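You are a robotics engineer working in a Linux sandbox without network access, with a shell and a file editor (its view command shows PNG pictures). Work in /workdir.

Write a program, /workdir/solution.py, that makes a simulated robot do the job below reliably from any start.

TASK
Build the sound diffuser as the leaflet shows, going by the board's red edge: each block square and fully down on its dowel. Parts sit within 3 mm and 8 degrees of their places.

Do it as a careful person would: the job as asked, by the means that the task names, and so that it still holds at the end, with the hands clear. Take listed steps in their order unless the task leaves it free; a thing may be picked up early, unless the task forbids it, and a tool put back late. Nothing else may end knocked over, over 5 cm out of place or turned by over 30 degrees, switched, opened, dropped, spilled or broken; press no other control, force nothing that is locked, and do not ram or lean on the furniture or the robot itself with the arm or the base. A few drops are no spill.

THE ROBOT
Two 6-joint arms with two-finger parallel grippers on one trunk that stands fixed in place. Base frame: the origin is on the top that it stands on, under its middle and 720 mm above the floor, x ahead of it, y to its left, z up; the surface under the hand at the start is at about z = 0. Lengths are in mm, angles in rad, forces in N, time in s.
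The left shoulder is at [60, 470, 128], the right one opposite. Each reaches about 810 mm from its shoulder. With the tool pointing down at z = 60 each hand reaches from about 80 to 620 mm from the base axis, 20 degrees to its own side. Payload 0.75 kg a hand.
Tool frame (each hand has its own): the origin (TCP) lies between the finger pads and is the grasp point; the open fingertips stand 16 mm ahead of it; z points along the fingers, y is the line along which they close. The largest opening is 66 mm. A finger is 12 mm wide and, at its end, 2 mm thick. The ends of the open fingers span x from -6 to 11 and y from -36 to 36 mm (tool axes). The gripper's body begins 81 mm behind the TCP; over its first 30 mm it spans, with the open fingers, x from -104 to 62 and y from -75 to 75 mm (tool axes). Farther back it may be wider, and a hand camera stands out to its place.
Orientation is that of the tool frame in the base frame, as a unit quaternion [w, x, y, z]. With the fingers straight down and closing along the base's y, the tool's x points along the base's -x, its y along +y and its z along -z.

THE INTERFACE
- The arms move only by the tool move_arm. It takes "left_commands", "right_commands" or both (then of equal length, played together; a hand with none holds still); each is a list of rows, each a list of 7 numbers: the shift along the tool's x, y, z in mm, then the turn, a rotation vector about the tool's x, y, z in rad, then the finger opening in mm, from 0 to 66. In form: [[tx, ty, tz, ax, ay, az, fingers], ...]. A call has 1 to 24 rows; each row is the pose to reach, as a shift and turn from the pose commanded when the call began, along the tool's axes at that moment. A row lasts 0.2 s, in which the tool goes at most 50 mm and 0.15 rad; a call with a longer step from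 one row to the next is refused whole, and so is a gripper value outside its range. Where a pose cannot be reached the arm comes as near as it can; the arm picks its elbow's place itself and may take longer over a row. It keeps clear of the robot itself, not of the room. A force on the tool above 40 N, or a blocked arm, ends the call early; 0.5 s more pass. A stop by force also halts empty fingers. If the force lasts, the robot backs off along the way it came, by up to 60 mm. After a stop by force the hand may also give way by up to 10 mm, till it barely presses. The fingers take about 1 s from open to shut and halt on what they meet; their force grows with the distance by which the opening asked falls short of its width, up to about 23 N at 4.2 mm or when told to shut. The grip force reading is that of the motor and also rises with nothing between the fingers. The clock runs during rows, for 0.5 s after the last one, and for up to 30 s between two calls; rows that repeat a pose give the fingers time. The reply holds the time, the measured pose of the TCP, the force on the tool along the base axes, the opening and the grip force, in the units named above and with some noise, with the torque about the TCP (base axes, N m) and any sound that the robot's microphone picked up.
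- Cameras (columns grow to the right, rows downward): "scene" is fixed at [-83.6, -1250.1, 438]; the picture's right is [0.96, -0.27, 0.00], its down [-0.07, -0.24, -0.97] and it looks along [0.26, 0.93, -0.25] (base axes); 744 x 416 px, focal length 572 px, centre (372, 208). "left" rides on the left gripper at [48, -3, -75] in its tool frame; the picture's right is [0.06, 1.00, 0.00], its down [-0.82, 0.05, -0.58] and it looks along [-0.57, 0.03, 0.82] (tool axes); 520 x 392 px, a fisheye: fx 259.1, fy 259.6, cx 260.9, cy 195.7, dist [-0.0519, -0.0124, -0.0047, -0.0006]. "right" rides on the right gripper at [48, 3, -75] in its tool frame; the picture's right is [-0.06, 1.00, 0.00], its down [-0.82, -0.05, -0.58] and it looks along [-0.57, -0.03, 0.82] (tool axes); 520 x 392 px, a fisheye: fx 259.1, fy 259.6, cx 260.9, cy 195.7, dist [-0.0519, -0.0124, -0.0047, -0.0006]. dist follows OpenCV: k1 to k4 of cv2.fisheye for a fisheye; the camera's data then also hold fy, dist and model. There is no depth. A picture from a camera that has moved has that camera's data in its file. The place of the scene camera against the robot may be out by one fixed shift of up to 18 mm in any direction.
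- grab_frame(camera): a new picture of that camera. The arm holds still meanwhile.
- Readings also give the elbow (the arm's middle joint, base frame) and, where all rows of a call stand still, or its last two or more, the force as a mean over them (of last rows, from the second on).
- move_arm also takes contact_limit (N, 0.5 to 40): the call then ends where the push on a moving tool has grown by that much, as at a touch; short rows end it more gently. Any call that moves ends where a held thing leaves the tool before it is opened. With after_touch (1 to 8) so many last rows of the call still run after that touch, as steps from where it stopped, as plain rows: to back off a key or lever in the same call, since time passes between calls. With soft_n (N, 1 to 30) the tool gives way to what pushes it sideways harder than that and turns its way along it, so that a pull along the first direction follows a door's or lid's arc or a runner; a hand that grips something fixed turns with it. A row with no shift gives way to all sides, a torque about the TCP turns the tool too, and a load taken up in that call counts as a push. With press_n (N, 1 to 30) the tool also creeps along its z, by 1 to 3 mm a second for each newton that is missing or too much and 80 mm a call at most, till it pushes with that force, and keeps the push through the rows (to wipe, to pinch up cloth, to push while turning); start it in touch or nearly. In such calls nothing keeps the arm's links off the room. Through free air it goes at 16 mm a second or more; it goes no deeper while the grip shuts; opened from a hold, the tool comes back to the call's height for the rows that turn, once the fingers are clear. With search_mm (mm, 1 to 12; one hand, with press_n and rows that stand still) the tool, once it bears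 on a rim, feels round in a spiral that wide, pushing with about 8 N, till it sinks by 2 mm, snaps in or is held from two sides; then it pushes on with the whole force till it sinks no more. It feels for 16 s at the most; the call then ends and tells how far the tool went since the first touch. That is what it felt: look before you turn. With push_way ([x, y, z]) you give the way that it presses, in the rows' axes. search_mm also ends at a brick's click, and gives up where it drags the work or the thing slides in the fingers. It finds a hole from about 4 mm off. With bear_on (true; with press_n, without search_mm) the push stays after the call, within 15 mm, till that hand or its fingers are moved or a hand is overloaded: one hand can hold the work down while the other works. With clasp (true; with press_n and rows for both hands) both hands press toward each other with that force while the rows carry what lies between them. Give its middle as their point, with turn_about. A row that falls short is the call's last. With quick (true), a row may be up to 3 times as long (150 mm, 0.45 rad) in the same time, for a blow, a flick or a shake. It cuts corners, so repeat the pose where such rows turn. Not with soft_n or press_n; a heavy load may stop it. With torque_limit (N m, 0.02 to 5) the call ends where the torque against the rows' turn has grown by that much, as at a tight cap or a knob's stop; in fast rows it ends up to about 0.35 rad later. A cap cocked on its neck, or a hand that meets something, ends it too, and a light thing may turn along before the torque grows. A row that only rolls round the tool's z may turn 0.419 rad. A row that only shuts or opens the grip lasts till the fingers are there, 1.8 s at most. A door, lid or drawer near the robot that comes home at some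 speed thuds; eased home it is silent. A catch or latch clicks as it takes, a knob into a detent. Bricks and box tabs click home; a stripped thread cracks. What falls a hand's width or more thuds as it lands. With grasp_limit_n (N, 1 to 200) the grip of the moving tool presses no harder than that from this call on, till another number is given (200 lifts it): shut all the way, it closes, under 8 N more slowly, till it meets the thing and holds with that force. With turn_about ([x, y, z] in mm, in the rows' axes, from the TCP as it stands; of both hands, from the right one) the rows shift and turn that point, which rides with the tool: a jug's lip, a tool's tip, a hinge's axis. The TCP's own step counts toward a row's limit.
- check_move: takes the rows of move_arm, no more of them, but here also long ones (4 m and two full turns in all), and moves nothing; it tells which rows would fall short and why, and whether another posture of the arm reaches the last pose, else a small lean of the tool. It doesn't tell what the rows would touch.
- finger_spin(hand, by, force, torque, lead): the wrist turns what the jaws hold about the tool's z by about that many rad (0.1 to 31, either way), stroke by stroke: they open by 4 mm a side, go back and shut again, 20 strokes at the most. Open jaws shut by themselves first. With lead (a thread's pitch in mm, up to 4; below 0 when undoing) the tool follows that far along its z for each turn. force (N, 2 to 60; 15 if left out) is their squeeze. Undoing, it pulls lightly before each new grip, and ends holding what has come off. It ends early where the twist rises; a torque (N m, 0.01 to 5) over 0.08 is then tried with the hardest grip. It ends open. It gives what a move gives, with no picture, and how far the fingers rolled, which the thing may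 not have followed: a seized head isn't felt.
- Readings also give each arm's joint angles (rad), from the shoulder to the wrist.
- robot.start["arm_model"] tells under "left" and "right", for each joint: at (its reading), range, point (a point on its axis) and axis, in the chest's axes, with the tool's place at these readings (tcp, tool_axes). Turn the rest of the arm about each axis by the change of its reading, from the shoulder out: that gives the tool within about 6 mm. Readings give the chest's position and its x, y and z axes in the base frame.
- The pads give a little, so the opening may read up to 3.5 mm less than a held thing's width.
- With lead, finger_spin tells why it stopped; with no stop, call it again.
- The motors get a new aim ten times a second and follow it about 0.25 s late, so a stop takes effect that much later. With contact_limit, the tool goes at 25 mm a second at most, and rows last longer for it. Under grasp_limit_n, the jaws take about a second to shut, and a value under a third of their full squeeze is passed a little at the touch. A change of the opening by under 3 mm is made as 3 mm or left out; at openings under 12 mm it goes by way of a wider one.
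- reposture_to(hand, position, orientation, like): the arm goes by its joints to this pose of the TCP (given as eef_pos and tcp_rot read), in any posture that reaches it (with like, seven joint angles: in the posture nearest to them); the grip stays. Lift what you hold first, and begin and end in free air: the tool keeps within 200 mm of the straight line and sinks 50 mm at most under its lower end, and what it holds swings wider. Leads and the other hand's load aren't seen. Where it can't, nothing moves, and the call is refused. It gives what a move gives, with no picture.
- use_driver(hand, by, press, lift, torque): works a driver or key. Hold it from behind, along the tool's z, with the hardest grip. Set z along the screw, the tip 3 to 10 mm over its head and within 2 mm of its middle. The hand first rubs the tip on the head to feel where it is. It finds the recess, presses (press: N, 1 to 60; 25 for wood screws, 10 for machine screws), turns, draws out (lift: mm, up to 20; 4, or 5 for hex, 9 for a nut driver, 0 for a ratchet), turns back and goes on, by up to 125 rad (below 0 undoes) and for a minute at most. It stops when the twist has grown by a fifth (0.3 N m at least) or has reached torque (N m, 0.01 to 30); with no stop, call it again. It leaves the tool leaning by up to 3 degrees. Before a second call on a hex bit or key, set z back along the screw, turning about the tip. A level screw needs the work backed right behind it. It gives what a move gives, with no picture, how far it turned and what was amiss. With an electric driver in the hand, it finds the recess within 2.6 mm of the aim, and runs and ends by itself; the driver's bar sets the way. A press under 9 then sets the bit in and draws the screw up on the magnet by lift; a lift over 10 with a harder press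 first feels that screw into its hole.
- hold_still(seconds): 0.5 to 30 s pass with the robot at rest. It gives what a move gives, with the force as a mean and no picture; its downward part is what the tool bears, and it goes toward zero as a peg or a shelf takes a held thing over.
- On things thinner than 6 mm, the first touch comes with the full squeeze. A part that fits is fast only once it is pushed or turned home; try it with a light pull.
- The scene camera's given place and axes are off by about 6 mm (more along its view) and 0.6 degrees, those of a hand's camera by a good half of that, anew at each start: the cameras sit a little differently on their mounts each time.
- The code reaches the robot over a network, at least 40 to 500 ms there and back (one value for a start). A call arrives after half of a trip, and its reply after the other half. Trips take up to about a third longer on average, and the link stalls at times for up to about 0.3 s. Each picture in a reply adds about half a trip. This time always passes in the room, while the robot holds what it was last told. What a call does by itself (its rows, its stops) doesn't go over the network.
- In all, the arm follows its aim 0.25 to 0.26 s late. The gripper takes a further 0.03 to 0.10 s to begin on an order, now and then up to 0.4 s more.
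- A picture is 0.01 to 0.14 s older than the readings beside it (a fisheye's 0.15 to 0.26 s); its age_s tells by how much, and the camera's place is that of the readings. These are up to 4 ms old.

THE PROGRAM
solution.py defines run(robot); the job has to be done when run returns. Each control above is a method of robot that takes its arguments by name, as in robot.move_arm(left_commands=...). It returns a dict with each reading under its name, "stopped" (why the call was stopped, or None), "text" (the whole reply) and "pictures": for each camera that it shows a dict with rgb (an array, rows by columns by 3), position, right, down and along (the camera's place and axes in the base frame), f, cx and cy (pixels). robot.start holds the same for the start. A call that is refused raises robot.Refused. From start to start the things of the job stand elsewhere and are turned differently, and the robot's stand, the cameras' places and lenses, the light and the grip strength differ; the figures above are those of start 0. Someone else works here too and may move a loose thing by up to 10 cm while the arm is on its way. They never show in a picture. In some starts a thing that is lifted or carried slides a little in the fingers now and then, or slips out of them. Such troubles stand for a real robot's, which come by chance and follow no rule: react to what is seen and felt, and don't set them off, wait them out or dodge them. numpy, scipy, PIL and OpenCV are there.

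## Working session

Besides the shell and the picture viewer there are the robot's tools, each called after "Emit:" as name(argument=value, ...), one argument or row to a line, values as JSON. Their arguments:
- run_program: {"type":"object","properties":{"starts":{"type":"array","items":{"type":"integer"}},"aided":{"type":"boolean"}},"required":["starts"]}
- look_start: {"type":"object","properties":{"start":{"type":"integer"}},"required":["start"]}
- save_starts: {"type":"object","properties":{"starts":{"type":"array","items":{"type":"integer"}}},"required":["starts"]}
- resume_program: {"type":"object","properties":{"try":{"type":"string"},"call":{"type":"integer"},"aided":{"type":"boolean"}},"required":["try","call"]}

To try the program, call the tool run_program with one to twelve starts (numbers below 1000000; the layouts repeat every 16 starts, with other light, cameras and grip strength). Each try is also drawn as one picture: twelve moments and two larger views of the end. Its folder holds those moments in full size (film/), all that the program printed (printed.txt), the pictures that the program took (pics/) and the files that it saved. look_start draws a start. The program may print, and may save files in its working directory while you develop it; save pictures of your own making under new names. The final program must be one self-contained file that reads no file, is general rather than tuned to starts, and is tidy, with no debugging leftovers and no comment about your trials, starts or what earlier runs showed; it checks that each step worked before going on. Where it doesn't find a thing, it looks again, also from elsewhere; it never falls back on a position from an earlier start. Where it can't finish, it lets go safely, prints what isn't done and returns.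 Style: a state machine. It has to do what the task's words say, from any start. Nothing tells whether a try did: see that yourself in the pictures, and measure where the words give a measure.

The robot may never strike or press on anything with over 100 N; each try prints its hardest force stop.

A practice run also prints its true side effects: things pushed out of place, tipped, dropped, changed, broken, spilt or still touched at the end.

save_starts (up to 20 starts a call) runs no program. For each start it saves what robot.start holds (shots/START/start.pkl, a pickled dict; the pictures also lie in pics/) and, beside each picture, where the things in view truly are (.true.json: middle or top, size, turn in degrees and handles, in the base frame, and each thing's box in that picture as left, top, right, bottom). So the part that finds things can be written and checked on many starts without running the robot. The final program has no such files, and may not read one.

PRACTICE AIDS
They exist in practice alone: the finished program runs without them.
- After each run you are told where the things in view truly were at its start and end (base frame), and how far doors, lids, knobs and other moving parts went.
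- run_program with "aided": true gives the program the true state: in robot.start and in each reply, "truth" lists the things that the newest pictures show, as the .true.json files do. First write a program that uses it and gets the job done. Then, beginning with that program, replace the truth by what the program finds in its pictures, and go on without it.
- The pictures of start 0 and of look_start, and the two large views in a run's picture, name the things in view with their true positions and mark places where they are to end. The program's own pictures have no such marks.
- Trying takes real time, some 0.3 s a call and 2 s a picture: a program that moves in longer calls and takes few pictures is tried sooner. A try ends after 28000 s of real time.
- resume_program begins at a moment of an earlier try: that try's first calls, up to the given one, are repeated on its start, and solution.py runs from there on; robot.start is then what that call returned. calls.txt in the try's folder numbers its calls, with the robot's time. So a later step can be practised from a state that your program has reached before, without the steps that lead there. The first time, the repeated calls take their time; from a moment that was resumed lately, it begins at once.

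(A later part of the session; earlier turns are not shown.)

```bash
cd /workdir && cat src/1_geometry.py src/2_frames.py src/3_palette.py
```

```text
"""Builds the sound diffuser that the leaflet shows.

The hand cameras find the board, the leaflet and the blocks. Every picture also refines
the arms' calibration, so that a held block can be steered onto its dowel by sight.
Lengths are in mm and angles in rad.
"""
import itertools
from collections import Counter, namedtuple

import cv2
import numpy as np
from scipy.optimize import linear_sum_assignment, minimize
from scipy.spatial.transform import Rotation

DEG = np.pi / 180


# ---------------------------------------------------------------- geometry

def rot(vector):
    return cv2.Rodrigues(np.asarray(vector, float))[0]


def rot_vector(R):
    return Rotation.from_matrix(R).as_rotvec()


def rot_y(angle):
    c, s = np.cos(angle), np.sin(angle)
    return np.array([[c, 0, s], [0, 1, 0], [-s, 0, c]])


def rot_z(angle):
    c, s = np.cos(angle), np.sin(angle)
    return np.array([[c, -s, 0], [s, c, 0], [0, 0, 1]])


def pose(position=(0, 0, 0), R=None):
    T = np.eye(4)
    T[:3, 3] = position
    if R is not None:
        T[:3, :3] = R
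    return T


def inverse(T):
    return pose(-T[:3, :3].T @ T[:3, 3], T[:3, :3].T)


def apply(T, points):
    return points @ T[:3, :3].T + T[:3, 3]


def raised(T, height):
    return pose((0, 0, height)) @ T


def skew(direction):
    """The angle about z from the nearest of the x and y axes to this direction."""
    return (np.arctan2(direction[1], direction[0]) + np.pi / 4) % (np.pi / 2) - np.pi / 4


def grid(*axes):
    """All combinations of the given values, one in each row."""
    return np.stack(np.meshgrid(*axes, indexing="ij"), -1).reshape(-1, len(axes)).astype(float)


def climb(score, steps):
    """The best point of score near zero, and its value; steps are the first strides."""
    simplex = np.r_[np.zeros((1, len(steps))), np.eye(len(steps))]
    best = minimize(lambda x: -score(x * steps), simplex[0], method="Nelder-Mead",
                    options=dict(initial_simplex=simplex, xatol=0.05, fatol=1, maxfev=250))
    return best.x * steps, -best.fun


# ---------------------------------------------------------------- kinematics

UPPER_ARM = np.array([59.55, 0, 300])
FOREARM, HAND_LENGTH = 300, 199.74
JOINT_LOW = np.array([-2.9, -1.7, 0.55, -1.5, 0.35, -2.85])
JOINT_HIGH = np.array([2.9, 1.15, 2.95, 1.5, 2.12, 2.85])


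def forward(q):
    """The tool's pose from the shoulder, and a point and the axis of each joint."""
    waist = rot_z(q[0])
    upper = waist @ rot_y(q[1])
    fore = upper @ rot_y(q[2]) @ rot_z(q[3])
    hand = fore @ rot_y(q[4]) @ rot_z(q[5])
    elbow = upper @ UPPER_ARM
    wrist = elbow + FOREARM * fore[:, 2]
    points = np.array([0 * elbow, 0 * elbow, elbow, wrist, wrist, wrist])
    axes = np.array([waist[:, 2], waist[:, 1], waist[:, 1], fore[:, 2], fore[:, 1], hand[:, 2]])
    return pose(wrist + HAND_LENGTH * hand[:, 2], hand), points, axes


def backward(T):
    """The joint angles for a tool pose given from the shoulder; stretched out if too far."""
    wrist = T[:3, 3] - HAND_LENGTH * T[:3, 2]
    upper, kink = np.linalg.norm(UPPER_ARM), np.arctan2(UPPER_ARM[0], UPPER_ARM[2])
    cosine = np.clip((wrist @ wrist - upper ** 2 - FOREARM ** 2) / (2 * upper * FOREARM), -1, 1)
    bend = np.arccos(cosine)
    waist = np.arctan2(wrist[1], wrist[0])
    shoulder = (np.arctan2(np.hypot(wrist[0], wrist[1]), wrist[2]) - kink
                - np.arctan2(FOREARM * np.sin(bend), upper + FOREARM * cosine))
    M = (rot_z(waist) @ rot_y(shoulder + bend + kink)).T @ T[:3, :3]
    return np.array([waist, shoulder, bend + kink, np.arctan2(M[1, 2], M[0, 2]),
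                     np.arccos(np.clip(M[2, 2], -1, 1)), np.arctan2(M[2, 1], -M[2, 0])])


def tool_pose(position, heading, tilt=0.0):
    """Fingers down and leaning by tilt toward heading; the camera is on the other side."""
    return pose(position, rot_z(heading) @ rot_y(np.pi - tilt))


# ---------------------------------------------------------------- the parts

YELLOW, BLUE, ORANGE, BROWN, RED, FLOOR, GREY, DOWEL, PAPER = range(9)
LOOKS_LIKE = np.array([YELLOW, BLUE, ORANGE, BROWN, RED, FLOOR, GREY, YELLOW, GREY])
NAMES = {YELLOW: "yellow", BLUE: "blue", ORANGE: "orange", BROWN: "brown"}
HEIGHTS = {YELLOW: 30, BLUE: 55, ORANGE: 80, BROWN: 105}
SIDE, PITCH = 38, 40
CELLS = list(itertools.product(range(4), range(5)))  # rows from the red edge, columns from the left
FLOOR_TOP, RIM_TOP, RIM_WIDTH, INNER_X, INNER_Y = 17.8, 25.2, 11.5, 81.35, 101.1
DOWEL_LENGTH, DOWEL_RADIUS = 15.5, 3.85

Box = namedtuple("Box", "kind frame centre half")


def adjoint(T):
    """Takes a small shift and turn from the axes of T to those that T is given in."""
    A = np.zeros((6, 6))
    A[:3, :3] = A[3:, 3:] = T[:3, :3]
    A[:3, 3:] = np.cross(T[:3, 3], T[:3, :3].T).T
    return A


class Frame:
    """A pose that rides on a parent frame and is refined from pictures."""

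    UNITS = [1, 1, 1, DEG, DEG, DEG]

    def __init__(self, local, parent=None):
        self.local, self.parent = local, parent

    def relative(self, q):
        return self.local

    def world(self, q=None):
        """The pose on the table; q stands in for the present joint readings."""
        T = self.relative(q)
        return T if self.parent is None else self.parent.world(q) @ T

    def adjust(self, local, change):
        self.local = local @ pose(change[:3], rot(change[3:]))

    def twists(self, q):
        """How each of the six adjustments moves what rides on this frame."""
        return adjoint(self.world(q))


class Joints(Frame):
    """The six joints of an arm; local holds what their readings are off by."""

    UNITS = [DEG] * 6

    def __init__(self, parent):
        super().__init__(np.zeros(6), parent)
        self.read = np.zeros(6)

    def angles(self, q):
        return (self.read if q is None else q) + self.local

    def relative(self, q):
        return forward(self.angles(q))[0]

    def adjust(self, local, change):
        self.local = local + change

    def twists(self, q):
        _, points, axes = forward(self.angles(q))
        return adjoint(self.parent.world()) @ np.c_[np.cross(points, axes), axes].T


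class Block(Frame):
    """A block; its origin is the mouth of its hole."""

    def __init__(self, kind, local):
        super().__init__(local)
        self.kind, self.height, self.cell = kind, HEIGHTS[kind], None
        self.box = Box(kind, self, (0, 0, self.height / 2), (SIDE / 2, SIDE / 2, self.height / 2))
        self.points = grid(*[(-SIDE / 2, 0, SIDE / 2)] * 2, np.linspace(0, self.height, 5))

    def middle(self, q=None):
        return apply(self.world(q), np.array(self.box.centre))

    def centred(self, middle, R):
        """The pose that has the block's middle at this point."""
        return pose(middle, R) @ pose((0, 0, -self.height / 2))

    def stands(self):
        """Whether it is upright on the table."""
        T = self.world()
        return T[2, 2] > np.cos(10 * DEG) and abs(T[2, 3]) < 9


class Board(Frame):
    """The board; its origin is under its middle and x points away from the red edge."""

    def boxes(self, cells):
        x, y, z = INNER_X + RIM_WIDTH / 2, INNER_Y + RIM_WIDTH / 2, RIM_TOP / 2
        boxes = [Box(FLOOR, self, (0, 0, FLOOR_TOP / 2), (INNER_X, INNER_Y, FLOOR_TOP / 2))]
        for sign, kind in ((-1, RED), (1, GREY)):
            boxes.append(Box(kind, self, (sign * x, 0, z), (RIM_WIDTH / 2, INNER_Y, z)))
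            boxes.append(Box(GREY, self, (0, sign * y, z), (INNER_X + RIM_WIDTH, RIM_WIDTH / 2, z)))
        for cell in cells:
            boxes.append(Box(DOWEL, self, raised(self.seat(cell), DOWEL_LENGTH / 2)[:3, 3],
                             (DOWEL_RADIUS, DOWEL_RADIUS, DOWEL_LENGTH / 2)))
        return boxes

    @staticmethod
    def seat(cell):
        return pose(((cell[0] - 1.5) * PITCH, (2 - cell[1]) * PITCH, FLOOR_TOP))


class Leaflet(Frame):
    """The leaning sheet, from its foot under the plan; x runs up the paper."""

    LEAN, PLAN_MIDDLE, PLAN_SCALE = 57 * DEG, np.array([72.5, 0, 0]), 0.558

    def box(self):
        return Box(PAPER, self, (163, 125, -4), (163, 211, 4))

    @classmethod
    def printed(cls, points):
        """Where the plan shows these points of the board."""
        return points * [cls.PLAN_SCALE, cls.PLAN_SCALE, 0] + cls.PLAN_MIDDLE


class Solids:
    """Boxes at their present places, as arrays."""

    def __init__(self, boxes, q=None):
        poses = {frame: frame.world(q) for frame in {box.frame for box in boxes}}
        T = np.array([poses[box.frame] for box in boxes])
        self.R = T[:, :3, :3]
        self.centre = T[:, :3, 3] + np.einsum("bij,bj->bi", self.R, [box.centre for box in boxes])
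        self.half = np.array([box.half for box in boxes], float)
        self.kind = np.array([box.kind for box in boxes])

    def points(self, index, unit):
        """Points on the indexed boxes, from coordinates that run from -1 to 1."""
        return np.einsum("nij,nj->ni", self.R[index], unit * self.half[index]) + self.centre[index]

    def cast(self, origin, rays):
        """The kind of box that each ray meets first, and how far off. Dowels don't count."""
        solid = self.kind != DOWEL
        start = np.einsum("bi,bij->bj", origin - self.centre[solid], self.R[solid])[:, None]
        slowness = 1 / (rays @ self.R[solid] + 1e-12)
        middle, width = -start * slowness, self.half[solid, None] * np.abs(slowness)
        near, far = (middle - width).max(2), (middle + width).min(2)
        near[(near > far) | (near < 0)] = np.inf
        depth = near.min(0)
        return np.where(np.isfinite(depth), self.kind[solid][near.argmin(0)], GREY), depth

    def gaps(self, points):
        """The least distance from the points to each box; below zero inside."""
        out = np.abs((points - self.centre[:, None]) @ self.R) - self.half[:, None]
        return (np.linalg.norm(np.maximum(out, 0), axis=2) + np.minimum(out.max(2), 0)).min(1)


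# ---------------------------------------------------------------- pictures

# How each kind of surface looks, from deep shade to glare.
SWATCHES = {
    YELLOW: "23190d 422e18 64411f 624f29 754e24 754e27 835d24 7d6431 8d814e b29743 b09949 c1b46c "
            "d6d68d e0ef86 f4f7b2 eefbbe f3ffc6 dfffe5",
    BLUE: "161519 202527 2b3332 283139 25375b 2d3b52 405789 36559c 4668ad 4576cf 5894e1 86b4e5",
    ORANGE: "341a10 441f0f 5d2812 943d1d 924526 ba4f21 b76525 d16729 feae3f ffab5b ffd85c ffcb8c",
    BROWN: "1f1511 251a18 291b15 2d1e18 31201a 35231b 483127 503529 613f30 594138 624437 6e4634",
    RED: "4a1713 c8372c ac483e 9b5a55 d2493c d3aab3",
    FLOOR: "110904 272113 271f16 775f40 706053 9c856c 9b8772 a58e75 b19a83 c8b19d ccb49e d2bca6",
    GREY: "120e0d 201c1a 25221c 26251e 313024 503f13 454331 4c4847 524e4c 86343b 565355 5b585a "
          "615f64 605f66 686871 7c8090 82879b 9fa7c2",
}
```

```bash
cd /workdir && cat src/6_finding.py src/8_planning.py
```

```text
# ---------------------------------------------------------------- finding things

# How the plan's squares look in shade and light.
PRINTED = {
    YELLOW: "412f1a 533c21 906a3a a67f42 ba9650",
    BLUE: "1a1c20 222628 333f49 3d4d63",
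    ORANGE: "482414 6a301c 8f4129 af4f2f",
    BROWN: "1e120f 2b1d1a 4b3b37 524039",
}


def find_board(view):
    """The board's pose by its red edge and pale floor, or None."""
    xs, ys, near = np.arange(40, 660, 4), np.arange(-400, 400, 4), np.arange(-144, 145, 4)
    at = view.at(view.project(grid(xs, ys, [22])))
    seen = (COLOUR_TABLE[view.index[at]][:, [RED, FLOOR]] - 0.3) * view.free[at][:, None]
    seen = seen.reshape(len(xs), len(ys), 2).astype(np.float32)
    best, place = 0.15, None
    for yaw in np.arange(0, 360, 4) * DEG:
        x, y, _ = (grid(near, near, [0]) @ rot_z(yaw)).T
        red, floor = np.abs(x + INNER_X + RIM_WIDTH / 2) < 0.7 * RIM_WIDTH, np.abs(x) < INNER_X
        pattern = np.c_[8 * red, floor] * (np.abs(y) < INNER_Y)[:, None]
        pattern = (pattern / pattern.sum()).reshape(len(near), len(near), 2).astype(np.float32)
        _, score, _, (j, i) = cv2.minMaxLoc(cv2.matchTemplate(seen, pattern, cv2.TM_CCORR))
        if score > best:
            best, place = score, pose((xs[i] - near[0], ys[j] - near[0], 0), rot_z(yaw))
    return place


def find_leaflet(views, blocks):
    """The leaflet, by the dark outline of its plan, or None."""
    along = np.linspace(-0.85, 0.85, 6)
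    outward = np.array([[1, 0, 0], [-1, 0, 0], [0, 1, 0], [0, -1, 0]])[:, None]
    unit = outward + outward[..., [1, 0, 2]] * along[:, None]
    outline = Leaflet.printed(unit * [INNER_X + RIM_WIDTH, INNER_Y + RIM_WIDTH, 0])
    lights = [cv2.GaussianBlur(np.log(view.rgb.mean(2) + 12), (0, 0), 1) for view in views]
    masks = [view.clear_of(blocks) for view in views]

    def contrast(feet, R, margin):
        total = count = 0
        for view, light, mask in zip(views, lights, masks):
            paper, ink = (view.at(view.project(feet[:, None, None] + (outline + m * outward) @ R.T))
                          for m in (margin, -margin))
            free = mask[paper] & mask[ink]
            total += (np.tanh(light[paper] - light[ink]) * free).sum(2)
            count += free.sum(2)
        return np.sort(total / (count + 3), 1) @ [0.25, 0.35, 0.25, 0.15]

    def placed(x):
        return pose((x[0], x[1], 0), rot_z(x[2]) @ rot_y(-Leaflet.LEAN))

    feet, tries = grid(np.arange(440, 600, 6), np.arange(-400, 200, 6), [0]), []
    for yaw in np.arange(-15, 16, 7.5) * DEG:
        scores = contrast(feet, placed((0, 0, yaw))[:3, :3], 6)
        tries.append((scores.max(), *feet[scores.argmax(), :2], yaw))
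    rough = np.array(max(tries)[1:])

    def sharpness(change):
        T = placed(rough + change)
        return np.mean([contrast(T[None, :3, 3], T[:3, :3], margin) for margin in (2, 3, 4.5)])

    change, score = climb(sharpness, np.array([4, 4, 4 * DEG]))
    return Leaflet(placed(rough + change)) if score > 0.3 else None


def find_dowels(views, board):
    """The cells where a dowel stands out from the floor on both its sides."""
    points = apply(board.world(), np.array([raised(Board.seat(cell), 10)[:3, 3] for cell in CELLS]))
    votes = np.zeros(len(CELLS))
    for view in views:
        side = np.cross(points - view.origin, [0, 0, 1])
        side *= 2 * DOWEL_RADIUS / np.linalg.norm(side, axis=1, keepdims=True)
        pixels = view.project(np.stack([points, points - side, points + side], 1))
        features = colour_features(view.colours(pixels))
        contrast = np.linalg.norm(features[:, 1:] - features[:, :1], axis=2).min(1)
        votes += (np.minimum(contrast, 2) - 1) * view.free[view.at(pixels)].all(1)
    return [cell for cell, vote in zip(CELLS, votes) if vote > 0]


def read_plan(views, leaflet, cells, blocks):
    """Which kind of block goes in each of the cells; empty where the pictures leave doubt."""
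    def look_of(view, points):
        pixels = view.project(apply(leaflet.world(), Leaflet.printed(points)))
        return (colour_features(np.median(view.colours(pixels), 1)),
                view.clear_of(blocks)[view.at(pixels)].all(1))

    strips = grid(np.array([-1, 1]) * (INNER_X + RIM_WIDTH / 2), range(-90, 91, 20), [0])
    redness = 0
    for view in views:
        look, seen = look_of(view, strips[:, None] + grid([0], (-7, 0, 7), [0]))
        redness += np.tanh(np.subtract(*look[:, 1].reshape(2, -1)) / 3) @ seen.reshape(2, -1).all(0)
    patch = grid((-9, 0, 9), (-9, 0, 9), [0])
    squares = np.array([Board.seat(cell)[:3, 3] + patch for cell in cells]) * np.sign(redness)
    votes = np.zeros((len(cells), len(PRINTED)))
    for view in views:
        look, seen = look_of(view, squares)
        likeness = np.array([np.exp(-0.5 * ((look[:, None] - swatch_features(s)) ** 2).sum(2)).sum(1)
                             for s in PRINTED.values()]).T
        votes += likeness / (likeness.sum(1, keepdims=True) + 0.003) * seen[:, None]
    second, first = np.sort(votes, 1)[:, -2:].T
    if abs(redness) < 4 or (first < 1.5 * second + 0.7).any():
        return {}
    return {cell: list(PRINTED)[i] for cell, i in zip(cells, votes.argmax(1))}


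def in_the_open(view, block, others):
    """The pixels where neither a nearer block nor one of the same colour is in the way."""
    def distance(thing):
        return np.linalg.norm((thing.middle(view.q) - view.origin)[:2])

    def in_the_way(other):
        above = other.middle(view.q)[2] + other.height / 2 > block.middle(view.q)[2] - reach_down
        return other.kind == block.kind or (above and distance(other) < distance(block))

    reach_down = np.abs(block.world(view.q)[2, :3]) @ block.box.half - 8
    return view.clear_of(other for other in others if other is not block and in_the_way(other))


def coverage(view, block, others):
    """How many of the block's pixels are in view, and the share of its colour on and round them."""
    free, mask = in_the_open(view, block, others), view.silhouette(block)
    inside = free & (mask > 0)
    around = free & (cv2.dilate(mask, np.ones((13, 13))) > cv2.dilate(mask, np.ones((5, 5))))
    on, off = (COLOUR_TABLE[view.index[part], block.kind].sum() / (part.sum() + 1)
               for part in (inside, around))
    return inside.sum(), on, off


def match_silhouette(views, block, others, steps, about=None):
    """Shifts and turns the block till it covers its colour best; returns how well it does.

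    steps (mm and degrees) are along the block's axes, or those of the pose about.
    """
    maps = [(2 * COLOUR_TABLE[view.index, block.kind] - 1) * in_the_open(view, block, others)
            for view in views]
    area = sum(int(view.silhouette(block).sum()) for view in views) + 1
    steps = np.multiply(steps, Frame.UNITS)
    ways, steps = np.eye(6)[steps > 0], steps[steps > 0]
    start, pivot = block.local, pose() if about is None else inverse(block.world()) @ about

    def score(x):
        change = x @ ways
        block.local = start @ pivot @ pose(change[:3], rot(change[3:])) @ inverse(pivot)
        masks = [view.silhouette(block) for view in views]
        total = sum(cv2.mean(m, mask)[0] * cv2.countNonZero(mask) for m, mask in zip(maps, masks))
        return total - 0.002 * area * np.abs(x / steps).sum()

    return score(climb(score, steps)[0])


def likely_spots(views, kind, known, height, level):
    """Middles, at this level, of columns in which the views agree on this colour, with scores."""
    xs, ys = np.arange(-40, 690, 5), np.arange(-580, 581, 5)
    hits, looks = np.zeros((2, len(xs) * len(ys)))
    other_kinds = [k for k in HEIGHTS if k != kind]
    for view in views:
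        chance = COLOUR_TABLE[view.index, kind]
        counts = (view.clear_of(block for block in known if block.kind == kind)
                  * (1 - 0.8 * COLOUR_TABLE[:, other_kinds].sum(1)[view.index]))
        ground = grid(xs, ys, [0])
        near = np.linalg.norm(ground - view.origin, axis=1) < 520
        for z in level + np.linspace(-1, 1, 4) * (height / 2 - 6):
            at = view.at(view.project(ground[near] + [0, 0, z]))
            hits[near] += chance[at] * counts[at]
            looks[near] += counts[at]
    hits, looks = (cv2.blur(a.reshape(len(xs), len(ys)), (7, 7)) for a in (hits, looks))
    score = hits / (looks + 1)
    peaks = np.argwhere((score > 0.5) & (score == cv2.dilate(score, np.ones((9, 9)))))
    return sorted(((score[i, j], (xs[i], ys[j], level)) for i, j in peaks), reverse=True)


def best_views(views, block):
    def size(view):
        mask = view.silhouette(block) > 0
        return (mask & view.free).sum() ** 2 / (mask.sum() + 1)

    return sorted(views, key=size)[-3:]


def sureness(views, block, others):
    """How well the block's colour fills its outline and ends there, from 0 to 1."""
    area, on, off = np.array([coverage(view, block, others) for view in views]).T
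    return area @ (on - off) / (area.sum() + 100)


def fitted_blocks(views, kind, spot, known, turns, *rounds):
    """The convincing fits, best first, of a block that starts at the spot with each turn."""
    fits = []
    for R in turns:
        block = Block(kind, pose())
        block.local = block.centred(spot, R)
        views = best_views(views, block)
        scores = [match_silhouette(views, block, known, steps, about=pose(block.middle()))
                  for steps in rounds]
        if sureness(views, block, known) > 0.48:
            fits.append((scores[-1], block))
    return [block for _, block in sorted(fits, key=lambda fit: -fit[0])]


def shows_hole(view, block):
    """Whether the picture shows a hole in the end of the block that is taken for its top."""
    ring = [(*10 * rot_z(angle)[:2, 0], block.height) for angle in np.arange(8) * np.pi / 4]
    points = apply(block.world(), np.array([(0, 0, block.height), *ring]))
    sight, pixels = view.origin - points[0], view.project(points)
    light = view.colours(pixels[None])[0].sum(1)
    return (sight @ block.world()[:3, 2] > 0.3 * np.linalg.norm(sight)
            and view.free[view.at(pixels)].all() and light[0] < 0.7 * light[1:].min())


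# ---------------------------------------------------------------- planning

Grip = namedtuple("Grip", "arm tilt depth back", defaults=[0])
Move = namedtuple("Move", "cost arm block hold goal cell slides", defaults=(None, False))
QUARTERS = [pose(R=rot_z(k * np.pi / 2)) for k in range(4)]
RELAY_COST = 4
MOST_LEAN = 58 * DEG


def hold_of(block, grip):
    """The tool's pose in the frame of a block that it holds with this grip."""
    return tool_pose((0, 0, block.height - grip.depth), 0, grip.tilt * DEG) @ pose((0, 0, -grip.back))


def opening_for(hold):
    return OPEN if abs(skew(hold[:3, 1])) < 8 * DEG else WIDE_OPEN


def hand_points(opening):
    """Points over the fingers, the gripper's body and the cameras, in the tool's frame."""
    sections = [(16, -3, 10, 3), (0, -6, 14, 8), (-12, -9, 18, 12), (-25, -12, 22, 16),
                (-38, -16, 26, 20), (-50, -20, 30, 26), (-62, -23, 30, 40)]
    finger = np.concatenate([grid(np.linspace(low, high, 3), np.linspace(0, out, 3), [z])
                             for z, low, high, out in sections]) + [0, opening / 2, 0]
    return np.r_[finger, finger * [1, -1, 1],
                 grid(range(-30, 31, 15), range(-75, 76, 15), [-78]),
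                 grid(range(-104, -30, 15), range(-30, 31, 15), [-81, -125]),
                 grid((34, 48, 62), (-18, 0, 18), [-60, -90])]


HANDS = {opening: hand_points(opening) for opening in (OPEN, WIDE_OPEN)}


def grip_cost(block, grip):
    """Leaning hides the foot of a tall block from the camera, and a deep grip is firmer."""
    return min((grip.tilt / 22) ** 4, 3) * block.height / 100 + 0.4 * (grip.depth < 10)


def cheapest(moves):
    return min((move for move in moves if np.isfinite(move.cost)),
               key=lambda move: move.cost, default=None)


def neighbours(scene, cell):
    """The placed blocks round a cell, each with the way in which it lies."""
    return [((Board.seat(other) - Board.seat(cell))[:2, 3], block)
            for other, block in scene.placed().items()
            if cell and np.abs(np.subtract(other, cell)).max() == 1]


class Planner:
    """Chooses which block goes where, with which hand and grip."""

    def __init__(self, scene, arms):
        self.scene, self.arms = scene, arms
        self.grips = [Grip(*grip) for grip in itertools.product(arms, (0, 10, 20, 28, -12), (6, 15))]
        self.stops = []  # tool poses at which a move has failed

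    def awkwardness(self, arm, place, hold, obstacles, rise=25):
        """What it costs to come straight down to a hold on a block at this place; may be inf."""
        T, hand = place @ hold, HANDS[opening_for(hold)]
        if T[2, 2] > -np.cos(MOST_LEAN):
            return np.inf
        q = np.array([arm.solve(raised(T, height)) for height in (0, rise)])
        slack = min((q - JOINT_LOW).min(), (JOINT_HIGH - q).min())
        if min(slack, arm.elbow_room(q[1]), arm.trunk_room(q[0])) < 0:
            return np.inf
        gap = min(obstacles.gaps(apply(T, hand)).min(), arm.foot_room(T, hand))
        if gap < 2.5:
            return np.inf
        stops = sum((np.abs(difference(T, stop)) < [25, 25, 150, 0.1, 0.1, 0.1]).all()
                    for stop in self.stops)
        return 6 / min(gap, 25) + 0.15 / (slack + 0.1) + 0.1 * abs(q[0, 5]) + 3 * stops

    def ways(self, block, place, grips, turns=QUARTERS, rise=25):
        """For each grip that suits the block at this place: the cost and the best of the turns."""
        obstacles, ways = self.scene.obstacles(without=block), {}
        for grip in grips:
            costs = [self.awkwardness(grip.arm, place, turn @ hold_of(block, grip), obstacles, rise)
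                     for turn in turns]
            if np.isfinite(min(costs)):
                ways[grip] = min(costs), turns[np.argmin(costs)]
        return ways

    def pickings(self, block):
        return self.ways(block, block.world(), self.grips)

    def side_grips(self, block):
        return [Grip(arm, sign * tilt, np.interp(tilt, (60, 120), (12, block.height - 12)), 5)
                for arm in self.arms for sign in (-1, 1) for tilt in range(35, 150, 5)]

    def stray_pickings(self, block):
        pinches = [Grip(arm, sign * tilt, depth, 21) for arm in self.arms for sign in (-1, 1)
                   for tilt, depth in grid(range(60, 121, 15), np.linspace(8, block.height - 8, 5))]
        return (self.ways(block, block.world(), self.grips + self.side_grips(block))
                or self.ways(block, block.world(), pinches))

    def settings(self, block, cell):
        rise = max([DOWEL_LENGTH] + [other.height for _, other in neighbours(self.scene, cell)])
        place = raised(self.scene.board.world() @ Board.seat(cell), 4)
        return self.ways(block, place, self.grips, rise=rise + 4)

    @staticmethod
    def joined(block, pickings, settings, place, parent=None, cell=None):
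        """The cheapest move that picks and sets with one grip, or None."""
        moves = []
        for grip in (grip for grip in pickings if grip in settings):
            (first, taken), (second, given) = pickings[grip], settings[grip]
            moves.append(Move(first + second + grip_cost(block, grip), grip.arm, block,
                              taken @ hold_of(block, grip),
                              Frame(place @ given @ inverse(taken), parent), cell))
        return cheapest(moves)

    def free_places(self, block, turns):
        """Poses for the block on the table with room around them, those between the arms first."""
        obstacles = Solids(self.scene.boxes() + FIXTURES[1:])
        half = np.abs(turns[0]) @ block.box.half
        spots = grid(range(110, 480, 20), range(-300, 301, 20), [15])
        room = np.array([obstacles.gaps(spot[None]).min() for spot in spots]) - half[:2].max()
        order = np.argsort(np.hypot(spots[:, 0] - 60, 470 + np.abs(spots[:, 1]))
                           - 3 * np.minimum(room, 56))
        return [block.centred((*spots[i, :2], half[2]), R)
                for i in order[room[order] > 26][:60] for R in turns]

    def relay(self, block, pickings, onward=None, turns=STANDING):
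        """A move to a free place from which one of the onward ways can follow, or None."""
        onward = dict.fromkeys(self.grips, (0, pose())) if onward is None else onward
        moves = []
        for place in self.free_places(block, turns):
            move = self.joined(block, pickings, self.ways(block, place, pickings), place)
            after = move and self.joined(block, self.ways(block, place, onward), onward, place)
            if after:
                moves.append(move._replace(cost=move.cost + after.cost))
            if len(moves) == 6:
                break
        return cheapest(moves)

    def next_move(self):
        """The next move, or None: strays are stood up first, then blocks go in from low to tall."""
        scene = self.scene
        if scene.strays():
            block = max(scene.strays(), key=lambda stray: stray.middle()[2])
            return self.stand_up(block) or self.make_room(block, self.stray_pickings)
        kind = min((scene.plan[cell] for cell in scene.open_cells()), key=HEIGHTS.get)
        blocks = [block for block in scene.loose() if block.kind == kind]
        cells = [cell for cell in scene.open_cells() if scene.plan[cell] == kind]
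        pickings = [self.pickings(block) for block in blocks]
        settings = [self.settings(blocks[0], cell) for cell in cells]
        moves, costs = {}, np.zeros((len(blocks), len(cells)))
        for (i, block), (j, cell) in itertools.product(enumerate(blocks), enumerate(cells)):
            move = self.joined(block, pickings[i], settings[j], Board.seat(cell), scene.board, cell)
            costs[i, j] = RELAY_COST + min([cost + grip_cost(block, grip) for grip, (cost, _)
                                            in settings[j].items()], default=100)
            if move and move.cost < costs[i, j]:
                moves[i, j], costs[i, j] = move, move.cost
        pairs = sorted(zip(*linear_sum_assignment(costs)), key=lambda pair: costs[pair])
        for i, j in pairs:
            move = moves.get((i, j)) or self.relay(blocks[i], pickings[i], settings[j])
            if move:
                return move
        block = blocks[pairs[0][0]]
        return (self.draw_out(block) or self.make_room(block, self.pickings)
                or self.make_room(block, self.draw_out))

    def draw_out(self, block):
        """A move that slides a block away from an arm's foot, held by any two sides; or None."""
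        arm = self.arms[int(block.middle()[1] < 0)]
        others = Solids(self.scene.boxes(without=block) + FIXTURES[1:])
        x, y, _ = -apply(inverse(block.world()), arm.base.local[:3, 3])
        outward = pose(R=rot_z(np.arctan2(y, x)))
        ways = self.ways(block, block.world(), [Grip(arm, tilt, 6) for tilt in (-6, -14, -22)],
                         [outward @ pose((out, 0, 0)) for out in (4, 9)])
        moves = []
        for angle, length in grid(np.arange(-60, 61, 15) * DEG, (25, 35, 45)):
            shift = (outward[:3, :3] @ rot_z(angle))[:, 0] * length
            place = block.world() @ pose(shift)
            path = apply(block.world(), np.linspace(0.2 * shift, shift, 5) + [0, 0, 15])
            room = others.gaps(path).min() - SIDE / np.sqrt(2)
            after = room > 3 and self.ways(block, place, self.grips)
            for grip, (cost, turn) in ways.items() if after else ():
                hold = turn @ hold_of(block, grip)
                cost += self.awkwardness(arm, place, hold, others) + 6 / min(room, 15) + 6 / len(after)
                moves.append(Move(cost, arm, block, hold, Frame(place), slides=True))
        return cheapest(moves)

    def stand_up(self, block):
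        """A move that stands the block on the table, or lays it down so that this can follow."""
        pickings, righting = self.stray_pickings(block), {}
        for place in self.free_places(block, STANDING)[:20]:
            righting.update(self.ways(block, place, self.side_grips(block)))
        return self.relay(block, pickings) or self.relay(block, pickings, righting, LYING)

    def make_room(self, block, pickings_of):
        """A move that clears away a neighbour that keeps the hand from the block, or None."""
        scene, blocks = self.scene, self.scene.blocks
        near = sorted(scene.loose(), key=lambda other: np.linalg.norm(other.middle() - block.middle()))
        for others in itertools.chain(*(itertools.combinations(near[1:6], n) for n in (1, 2, 3))):
            scene.blocks = [other for other in blocks if other not in others]
            helps, scene.blocks = pickings_of(block), blocks
            for other in others if helps else ():
                move = self.stand_up(other)
                if move:
                    return move
        return None

    def put_down(self, block, arm):
        """A move that frees the hand of the block that it holds, or None."""
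        obstacles, hold = self.scene.obstacles(without=block), inverse(block.local)
        return cheapest(Move(self.awkwardness(arm, place @ turn, hold, obstacles) + extra,
                             arm, block, hold, Frame(place @ turn))
                        for turns, extra in ((STANDING, 0), (LYING, RELAY_COST))
                        for place in self.free_places(block, turns) for turn in QUARTERS)

    def route(self, arm, end, held=None):
        """Stations that take the hand up, clear across and down to the end."""
        obstacles, start, points = self.scene.obstacles(without=held), arm.tool.world(), HANDS[OPEN]
        if held:
            points = np.r_[points, apply(held.local, held.points)]
        choices = []
        for height, detour in itertools.product(range(70, 290, 20), (0, 90, 180)):
            over = [raised(T, max(0, height - T[2, 3])) for T in (start, end)]
            if detour:
                over.insert(1, pose((-detour, 0, 0)) @ arm.line(*over, [0.5])[0])
            choices.append((height + detour, over))
        best = -np.inf, None
        for _, over in sorted(choices, key=lambda choice: choice[0]):
            gap = min(min(obstacles.gaps(apply(T, points)).min(), arm.foot_room(T, points))
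                      for pair in zip(over, over[1:]) for T in arm.line(*pair, np.linspace(0, 1, 14)))
            best = max(best, (gap, over), key=lambda choice: choice[0])
            if gap > 25:
                break
        over = [T for T in best[1]
                if min(np.abs(T - start).max(), np.abs(T - end).max()) > 1]
        return [*over, end]
```

```bash
cd /workdir && cat src/4_view.py; cat t51.py; cat ed.py; cat t42.py
```

```text
def colour_features(rgb):
    logs = np.log(np.asarray(rgb, np.float32) + 12)
    return logs @ np.array([[1, 14, 0], [1, -14, 11], [1, 0, -11]], np.float32)


def swatch_features(swatches):
    return colour_features([list(bytes.fromhex(swatch)) for swatch in swatches.split()])


def colour_table():
    """For each of 64 x 64 x 64 colours, the chance that it is a surface of each kind."""
    levels = ((np.arange(64) + 0.5) / 4) ** 2
    features = colour_features(grid(levels, levels, levels))
    table = np.full((len(features), len(SWATCHES)), 1e-12, np.float32)
    for kind, swatches in SWATCHES.items():
        for swatch in swatch_features(swatches):
            table[:, kind] += np.exp(-np.minimum(((features - swatch) ** 2).sum(1), 60))
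    return table / table.sum(1, keepdims=True)


COLOUR_TABLE = colour_table()
FINGER_OUTLINE = np.array([[10, 0, 16], [-3, 0, 16], [10, 3, 16], [30, 0, -47], [30, 24, -47],
                           [30, 30, -65], [30, 0, -65], [-23, 5, -59], [-23, 5, -76],
                           [12, 60, -74], [15, 45, -58], [-23, 40, -76]], float)
EDGE_MIDDLES = np.array([m for m in grid(*[(-1, 0, 1)] * 3) if np.abs(m).sum() == 2])
EDGE_AXES = 1 - np.abs(EDGE_MIDDLES)
BOX_OUTLINE = np.r_[EDGE_MIDDLES, grid(*[(-1, 1)] * 3)]


def colour_index(rgb):
    level = (4 * np.sqrt(np.clip(rgb, 0, 255))).astype(np.int32)
    return level[..., 0] * 4096 + level[..., 1] * 64 + level[..., 2]


def white_of(views):
    """The camera's colour cast, from the lit and nearly grey parts of its pictures."""
    rgb = np.concatenate([view.raw[:150][view.free[:150]][::7] for view in views]) + 1.0
    low, high = rgb.min(1), rgb.max(1)
    rgb = rgb[(high < 235) & (low > 70) & (low > 0.72 * high)]
    return np.median(rgb / rgb.mean(1, keepdims=True), 0) if len(rgb) else np.ones(3)


class View:
    """A picture of a hand's fisheye camera, with the joint readings that go with it."""

    def __init__(self, picture, arm):
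        self.arm = arm
        axes = np.array([picture["right"], picture["down"], picture["along"]]).T
        camera = pose(picture["position"], Rotation.from_matrix(axes).as_matrix())
        self.q = backward(inverse(arm.shoulder) @ camera @ inverse(arm.mount))
        self.focal = np.array([picture["f"], picture["fy"]])
        self.middle = np.array([picture["cx"], picture["cy"]])
        self.distortion = np.r_[np.array(picture["dist"])[::-1], 1]
        self.raw = np.asarray(picture["rgb"])
        self.free = self.unhidden()
        self.develop(arm.white)
        self.place()

    def develop(self, white):
        self.rgb = (self.raw / white).astype(np.float32)
        self.index = colour_index(cv2.GaussianBlur(self.rgb, (0, 0), 0.8))

    def place(self):
        """Takes over the arm's latest calibration."""
        self.T = self.arm.camera.world(self.q)
        self.origin = self.T[:3, 3]

    def unhidden(self):
        """The pixels that are inside the lens's circle and not on a finger."""
        fingers = np.zeros(self.raw.shape[:2], np.uint8)
        share = np.linspace(0, 1, 7)[:, None, None, None]
        for sign in (1, -1):
            corners = (FINGER_OUTLINE + [0, self.arm.width / 2, 0]) * [1, sign, 1]
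            points = (corners * share + corners[:, None] * (1 - share)).reshape(-1, 3)
            pixels = self.pixels(apply(inverse(self.arm.camera.local), points))
            cv2.fillConvexPoly(fingers, cv2.convexHull(pixels.astype(np.int32)), 1)
        lens = cv2.circle(np.zeros_like(fingers), self.middle.astype(int).tolist(), 255, 1, -1)
        lens[[0, -1]] = lens[:, [0, -1]] = 0
        return lens > cv2.dilate(fingers, np.ones((7, 7), np.uint8))

    def pixels(self, points):
        radius = np.hypot(points[..., 0], points[..., 1]) + 1e-9
        angle = np.arctan2(radius, points[..., 2])
        bent = angle * np.polyval(self.distortion, np.minimum(angle, 1.3) ** 2)
        return points[..., :2] * (bent / radius)[..., None] * self.focal + self.middle

    def project(self, points):
        return self.pixels((points - self.origin) @ self.T[:3, :3])

    def rays(self, pixels):
        flat = (pixels - self.middle) / self.focal
        bent = np.linalg.norm(flat, axis=-1, keepdims=True) + 1e-9
        angles = np.linspace(0, 1.3, 300)
        angle = np.interp(bent, angles * np.polyval(self.distortion, angles ** 2), angles)
        return np.concatenate([flat * np.sin(angle) / bent, np.cos(angle)], -1) @ self.T[:3, :3].T

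    def at(self, pixels):
        """Row and column indices for the pixels; outside the picture, those of its border."""
        whole = np.clip(pixels + 0.5, 0, np.array(self.free.shape[::-1]) - 1).astype(int)
        return whole[..., 1], whole[..., 0]

    def colours(self, pixels):
        return cv2.remap(self.rgb, pixels.astype(np.float32), None, cv2.INTER_LINEAR,
                         borderMode=cv2.BORDER_REPLICATE)

    def silhouette(self, block):
        """A mask of the pixels that the block covers."""
        points = apply(block.world(self.q), BOX_OUTLINE * block.box.half + block.box.centre)
        hull = cv2.convexHull((self.project(points) * 16).astype(np.int32))
        mask = np.zeros(self.free.shape, np.uint8)
        ahead = ((points - self.origin) @ self.T[:3, 2]).min() > 0
        return cv2.fillConvexPoly(mask, hull, 1, shift=4) if ahead else mask

    def clear_of(self, blocks):
        """The free pixels that none of these blocks covers."""
        return self.free & (sum(map(self.silhouette, blocks)) == 0)


Edges = namedtuple("Edges", "box unit normal target weight")


def edge_samples(view, solids):
    """Points on the edges that face the camera: their box, place, direction and share."""
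    eye = np.einsum("bi,bij->bj", view.origin - solids.centre, solids.R)
    facing = (eye[:, None] * EDGE_MIDDLES > solids.half[:, None]).any(2)
    sight = EDGE_MIDDLES * solids.half[:, None] - eye[:, None]
    span = np.linalg.norm(np.cross(sight, 2 * EDGE_AXES * solids.half[:, None]), axis=2)
    counts = np.minimum(span / (sight ** 2).sum(2) * view.focal[0] / 5, 50).astype(int)
    counts = (counts * facing * ~np.isin(solids.kind, (DOWEL, PAPER))[:, None]).ravel()
    edge = np.repeat(np.arange(len(counts)), counts)
    along = (np.arange(len(edge)) - (np.cumsum(counts) - counts)[edge] + 1) / (counts[edge] + 1)
    unit = EDGE_MIDDLES[edge % 12] + EDGE_AXES[edge % 12] * (2 * along - 1)[:, None]

    dowels = np.flatnonzero(solids.kind == DOWEL)
    around = np.array([90, 90, -90, -90, 135, 180, -135]) * DEG
    angle = (np.arctan2(eye[dowels, 1], eye[dowels, 0])[:, None] + around).ravel()
    height = np.tile([0.3, -0.3, 0.3, -0.3, 0.75, 0.75, 0.75], len(dowels))
    return (np.r_[edge // 12, np.repeat(dowels, len(around))],
            np.r_[unit, np.c_[np.cos(angle), np.sin(angle), height]],
            np.r_[EDGE_AXES[edge % 12], np.c_[-np.sin(angle), np.cos(angle), 0 * height]],
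            np.r_[1 / (1 + counts[edge] / 6), np.full(len(angle), 0.3)])


def find_edges(view, solids, reach):
    """Looks up to reach pixels across each expected edge for the expected change of colour."""
    box, unit, direction, share = edge_samples(view, solids)
    points = solids.points(box, unit)
    pixels = view.project(points)
    tangent = view.project(solids.points(box, unit + 0.01 * direction)) - pixels
    tangent /= np.linalg.norm(tangent, axis=1, keepdims=True) + 1e-12
    normal = tangent[:, ::-1] * [1, -1]
    use = np.flatnonzero(view.free[view.at(pixels + 3 * normal)]
                         & view.free[view.at(pixels - 3 * normal)])

    across = np.array([-2.5, -0.6, 0, 0.6, 2.5])[:, None, None]
    rays = view.rays(pixels[use] + across * normal[use]).reshape(-1, 3)
    kinds, depth = (a.reshape(5, -1) for a in solids.cast(view.origin, rays))
    plain = ((depth[2] > np.linalg.norm(points[use] - view.origin, axis=1) - 1.5)
             & (kinds[0] == kinds[1]) & (kinds[3] == kinds[4]))
    dowel = solids.kind[box[use]] == DOWEL
    wider = view.project(solids.points(box[use], unit[use] * [1.2, 1.2, 1]))
    outward = ((wider - pixels[use]) * normal[use]).sum(1) > 0
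    before = np.where(dowel & outward, DOWEL, kinds[1])
    after = np.where(dowel & ~outward, DOWEL, kinds[3])
    plain &= np.where(before == after, (before < RED) & (reach <= 3), ~dowel | (reach <= 6))
    use, before, after = use[plain], before[plain], after[plain]
    if not len(use):
        return None

    steps = np.arange(-reach - 4, reach + 5)
    line = pixels[use, None] + steps[:, None] * normal[use, None]
    colours = sum(view.colours(line + a * tangent[use, None]) for a in (-1.5, 0, 1.5)) / 3
    offset, quality = best_step(colours, before, after, any_colour=reach <= 3)
    return Edges(box[use], unit[use], normal[use], pixels[use] + offset[:, None] * normal[use],
                 share[use] * np.clip((quality - 0.18) / 0.32, 0, 1))


def best_step(colours, before, after, any_colour):
    """Where each line of colours turns from one kind to the other, and how clearly."""
    def shifted(a, by):
        return a[:, 4 + by:a.shape[1] - 4 + by]

    index = colour_index(colours)
    first, second = (COLOUR_TABLE[index, LOOKS_LIKE[kind, None]] for kind in (before, after))
    leaning = (second - first) / (first + second + 0.02)
    turn = np.clip(sum(shifted(leaning, i) - shifted(leaning, -i) for i in (1, 2, 3)) / 6, 0, 1)
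    turn = np.maximum(turn, 0.45 * any_colour)
    slope = np.linalg.norm(np.roll(colours, -1, 1) - np.roll(colours, 1, 1), axis=2)
    left, centre, right = (shifted(slope, i) for i in (-1, 0, 1))
    contrast = centre / (shifted(colours, 0).mean(2) + 25)
    quality = turn * contrast / (contrast + 0.12) * (centre >= np.maximum(left, right))
    places = np.arange(quality.shape[1]) - quality.shape[1] // 2
    best = np.arange(len(quality)), (quality * (1 - 0.3 * (places / places[-1]) ** 2)).argmax(1)
    fine = np.clip(0.5 * (left - right) / np.minimum(left - 2 * centre + right, -1e-6), -0.5, 0.5)
    return (places + fine)[best], quality[best]


class Filter:
    """An iterated Kalman filter over the frames, with six numbers for each."""

    def __init__(self):
        self.spans = {}
        self.cov = np.zeros((0, 0))

    def reset(self, frame, sigma, about=None):
        if frame not in self.spans:
            self.spans[frame] = slice(len(self.cov), len(self.cov) + 6)
            self.cov = np.pad(self.cov, (0, 6))
        self.cov[self.spans[frame]] = 0
        self.cov[:, self.spans[frame]] = 0
        self.loosen(frame, sigma, about)

    def remove(self, frame):
        span = self.spans.pop(frame)
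        self.cov = np.delete(np.delete(self.cov, span, 0), span, 1)
        self.spans = {other: slice(6 * i, 6 * i + 6) for i, other in enumerate(self.spans)}

    def save(self):
        return dict(self.spans), self.cov.copy(), [frame.local for frame in self.spans]

    def restore(self, saved, keep_poses=False):
        self.spans, self.cov = dict(saved[0]), saved[1].copy()
        if not keep_poses:
            for frame, local in zip(self.spans, saved[2]):
                frame.local = local

    def loosen(self, frame, sigma, about=None):
        """Adds doubt (mm and degrees) along the frame's axes, or those of the pose about."""
        root = np.diag(np.multiply(sigma, frame.UNITS))
        if about is not None:
            root = adjoint(inverse(frame.world()) @ about) @ root
        self.cov[self.spans[frame], self.spans[frame]] += root @ root.T

    def motion(self, frame, q):
        """How all the numbers of the filter move this frame."""
        M = np.zeros((6, len(self.cov)))
        while frame is not None:
            if frame in self.spans:
                M[:, self.spans[frame]] = frame.twists(q)
            frame = frame.parent
        return M

    def linearise(self, view, boxes, edges):
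        """How far each edge is off in pixels, and how the filter's numbers change that."""
        points = Solids(boxes, view.q).points(edges.box, edges.unit)
        pixels = view.project(points)
        slope = np.stack([((view.project(points + 0.01 * axis) - pixels) * edges.normal).sum(1)
                          for axis in np.eye(3)], 1) * 100
        slope = np.c_[slope, np.cross(points, slope)]
        J = -slope @ self.motion(view.arm.camera, view.q)
        for frame in {boxes[i].frame for i in np.unique(edges.box)}:
            rows = np.array([box.frame is frame for box in boxes])[edges.box]
            J[rows] += slope[rows] @ self.motion(frame, view.q)
        return ((edges.target - pixels) * edges.normal).sum(1), J

    def update(self, view, boxes, reaches):
        """Fits the frames to the edges in the picture, over shorter and shorter reaches.

        Returns, for each frame, how many of its edge points fit and how many were expected.
        """
        start = {frame: frame.local for frame in self.spans}
        change, cov = np.zeros(len(self.cov)), self.cov
        view.place()
        for reach in reaches:
            edges = find_edges(view, Solids(boxes, view.q), reach)
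            if edges is None:
                return Counter(), Counter()
            off, J = self.linearise(view, boxes, edges)
            wanted = off + J @ change
            for scale in (reach / 2, reach / 3):
                weight = edges.weight / (1 + (off / scale) ** 2) ** 2 / 0.3
                cov = np.linalg.solve(np.eye(len(cov)) + self.cov @ (J.T * weight @ J), self.cov)
                change = cov @ (J.T @ (weight * wanted))
                off = wanted - J @ change
            for frame, span in self.spans.items():
                frame.adjust(start[frame], change[span])
            view.place()
        self.cov = (cov + cov.T) / 2
        fits = (np.abs(off) < 1) & (edges.weight > 0)
        return (Counter(boxes[i].frame for i in edges.box[fits]),
                Counter(boxes[i].frame for i in edges.box))
from t50 import *
import lab
def scene_for(run,L,n0,k,truth):
    S,V=setup(run,L,n0,k);S.blocks=[b for b in S.blocks if b.cell or (b.stands() and np.linalg.norm(b.middle()-truth[:3])>15)]
    S.filter=Filter()
    for v in V:
        a=v.arm;a.base.local=v.T@inverse(a.camera.world(v.q))@a.base.local;S.filter.reset(a.joints,[.03]*6);S.filter.reset(a.tool,JITTER)
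    for b in S.blocks: S.filter.reset(b,[1,1,0,0,0,1])
    return S,V
if __name__=='__main__':
  su=lab.sureness
  def s(v,b,o):
    r=su(v,b,o);print('  sure %.2f'%r,b.middle(),b.local[:3,2]);return r
  hr=Scene.has_room_for
  def h(S,b):
    r=hr(S,b);print('  room',r,S.fit[b],S.expected[b],b.middle(),b.local[:3,2],'all %.2f'%S.agreement(*S.expected));return r
  lab.sureness=s;Scene.has_room_for=h
  run=sys.argv[1];L=load(run)
  for n0,k,kind,truth in cases(run):
    if n0==int(sys.argv[2]):
        S,V=scene_for(run,L,n0,k,truth);n=len(S.blocks);S.rediscover(V,kind);print(truth,len(S.blocks)-n,S.blocks[-1].middle(),S.blocks[-1].local[:3,2])
import glob
def _p(p): return glob.glob('/workdir/src/%s_*.py'%p)[0] if isinstance(p,int) else p
def sub(p,a,b):
    p=_p(p);s=open(p).read();assert s.count(a)==1,(p,a,s.count(a));open(p,'w').write(s.replace(a,b))
def between(p,a,b,t):
    p=_p(p);s=open(p).read();i=s.index(a);j=s.index(b,i) if b else len(s);open(p,'w').write(s[:i]+t+s[j:])
from lab import *
for run in sys.argv[1:]:
  log,obs=pickle.load(open(f'runs/{run}/log.pkl','rb'))
  for n,e in enumerate(log):
    r=e[2]
    if isinstance(r,str) or not any('reach' in k for k in r): continue
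    a=Arm(None,[k for k in r if 'reach' in k][0].split()[0])
    try: a.note(r)
    except Blocked: pass
    T,p,ax=forward(a.joints.read);print(n+1,a.hand,'tcp',(a.shoulder@T)[:3,3].round(),'z',T[:3,2].round(2),'x',T[:3,0].round(2),'elbow',(p[2]+a.shoulder[:3,3]).round(),'wrist',(p[3]+a.shoulder[:3,3]).round(),a.joints.read.round(2))
```

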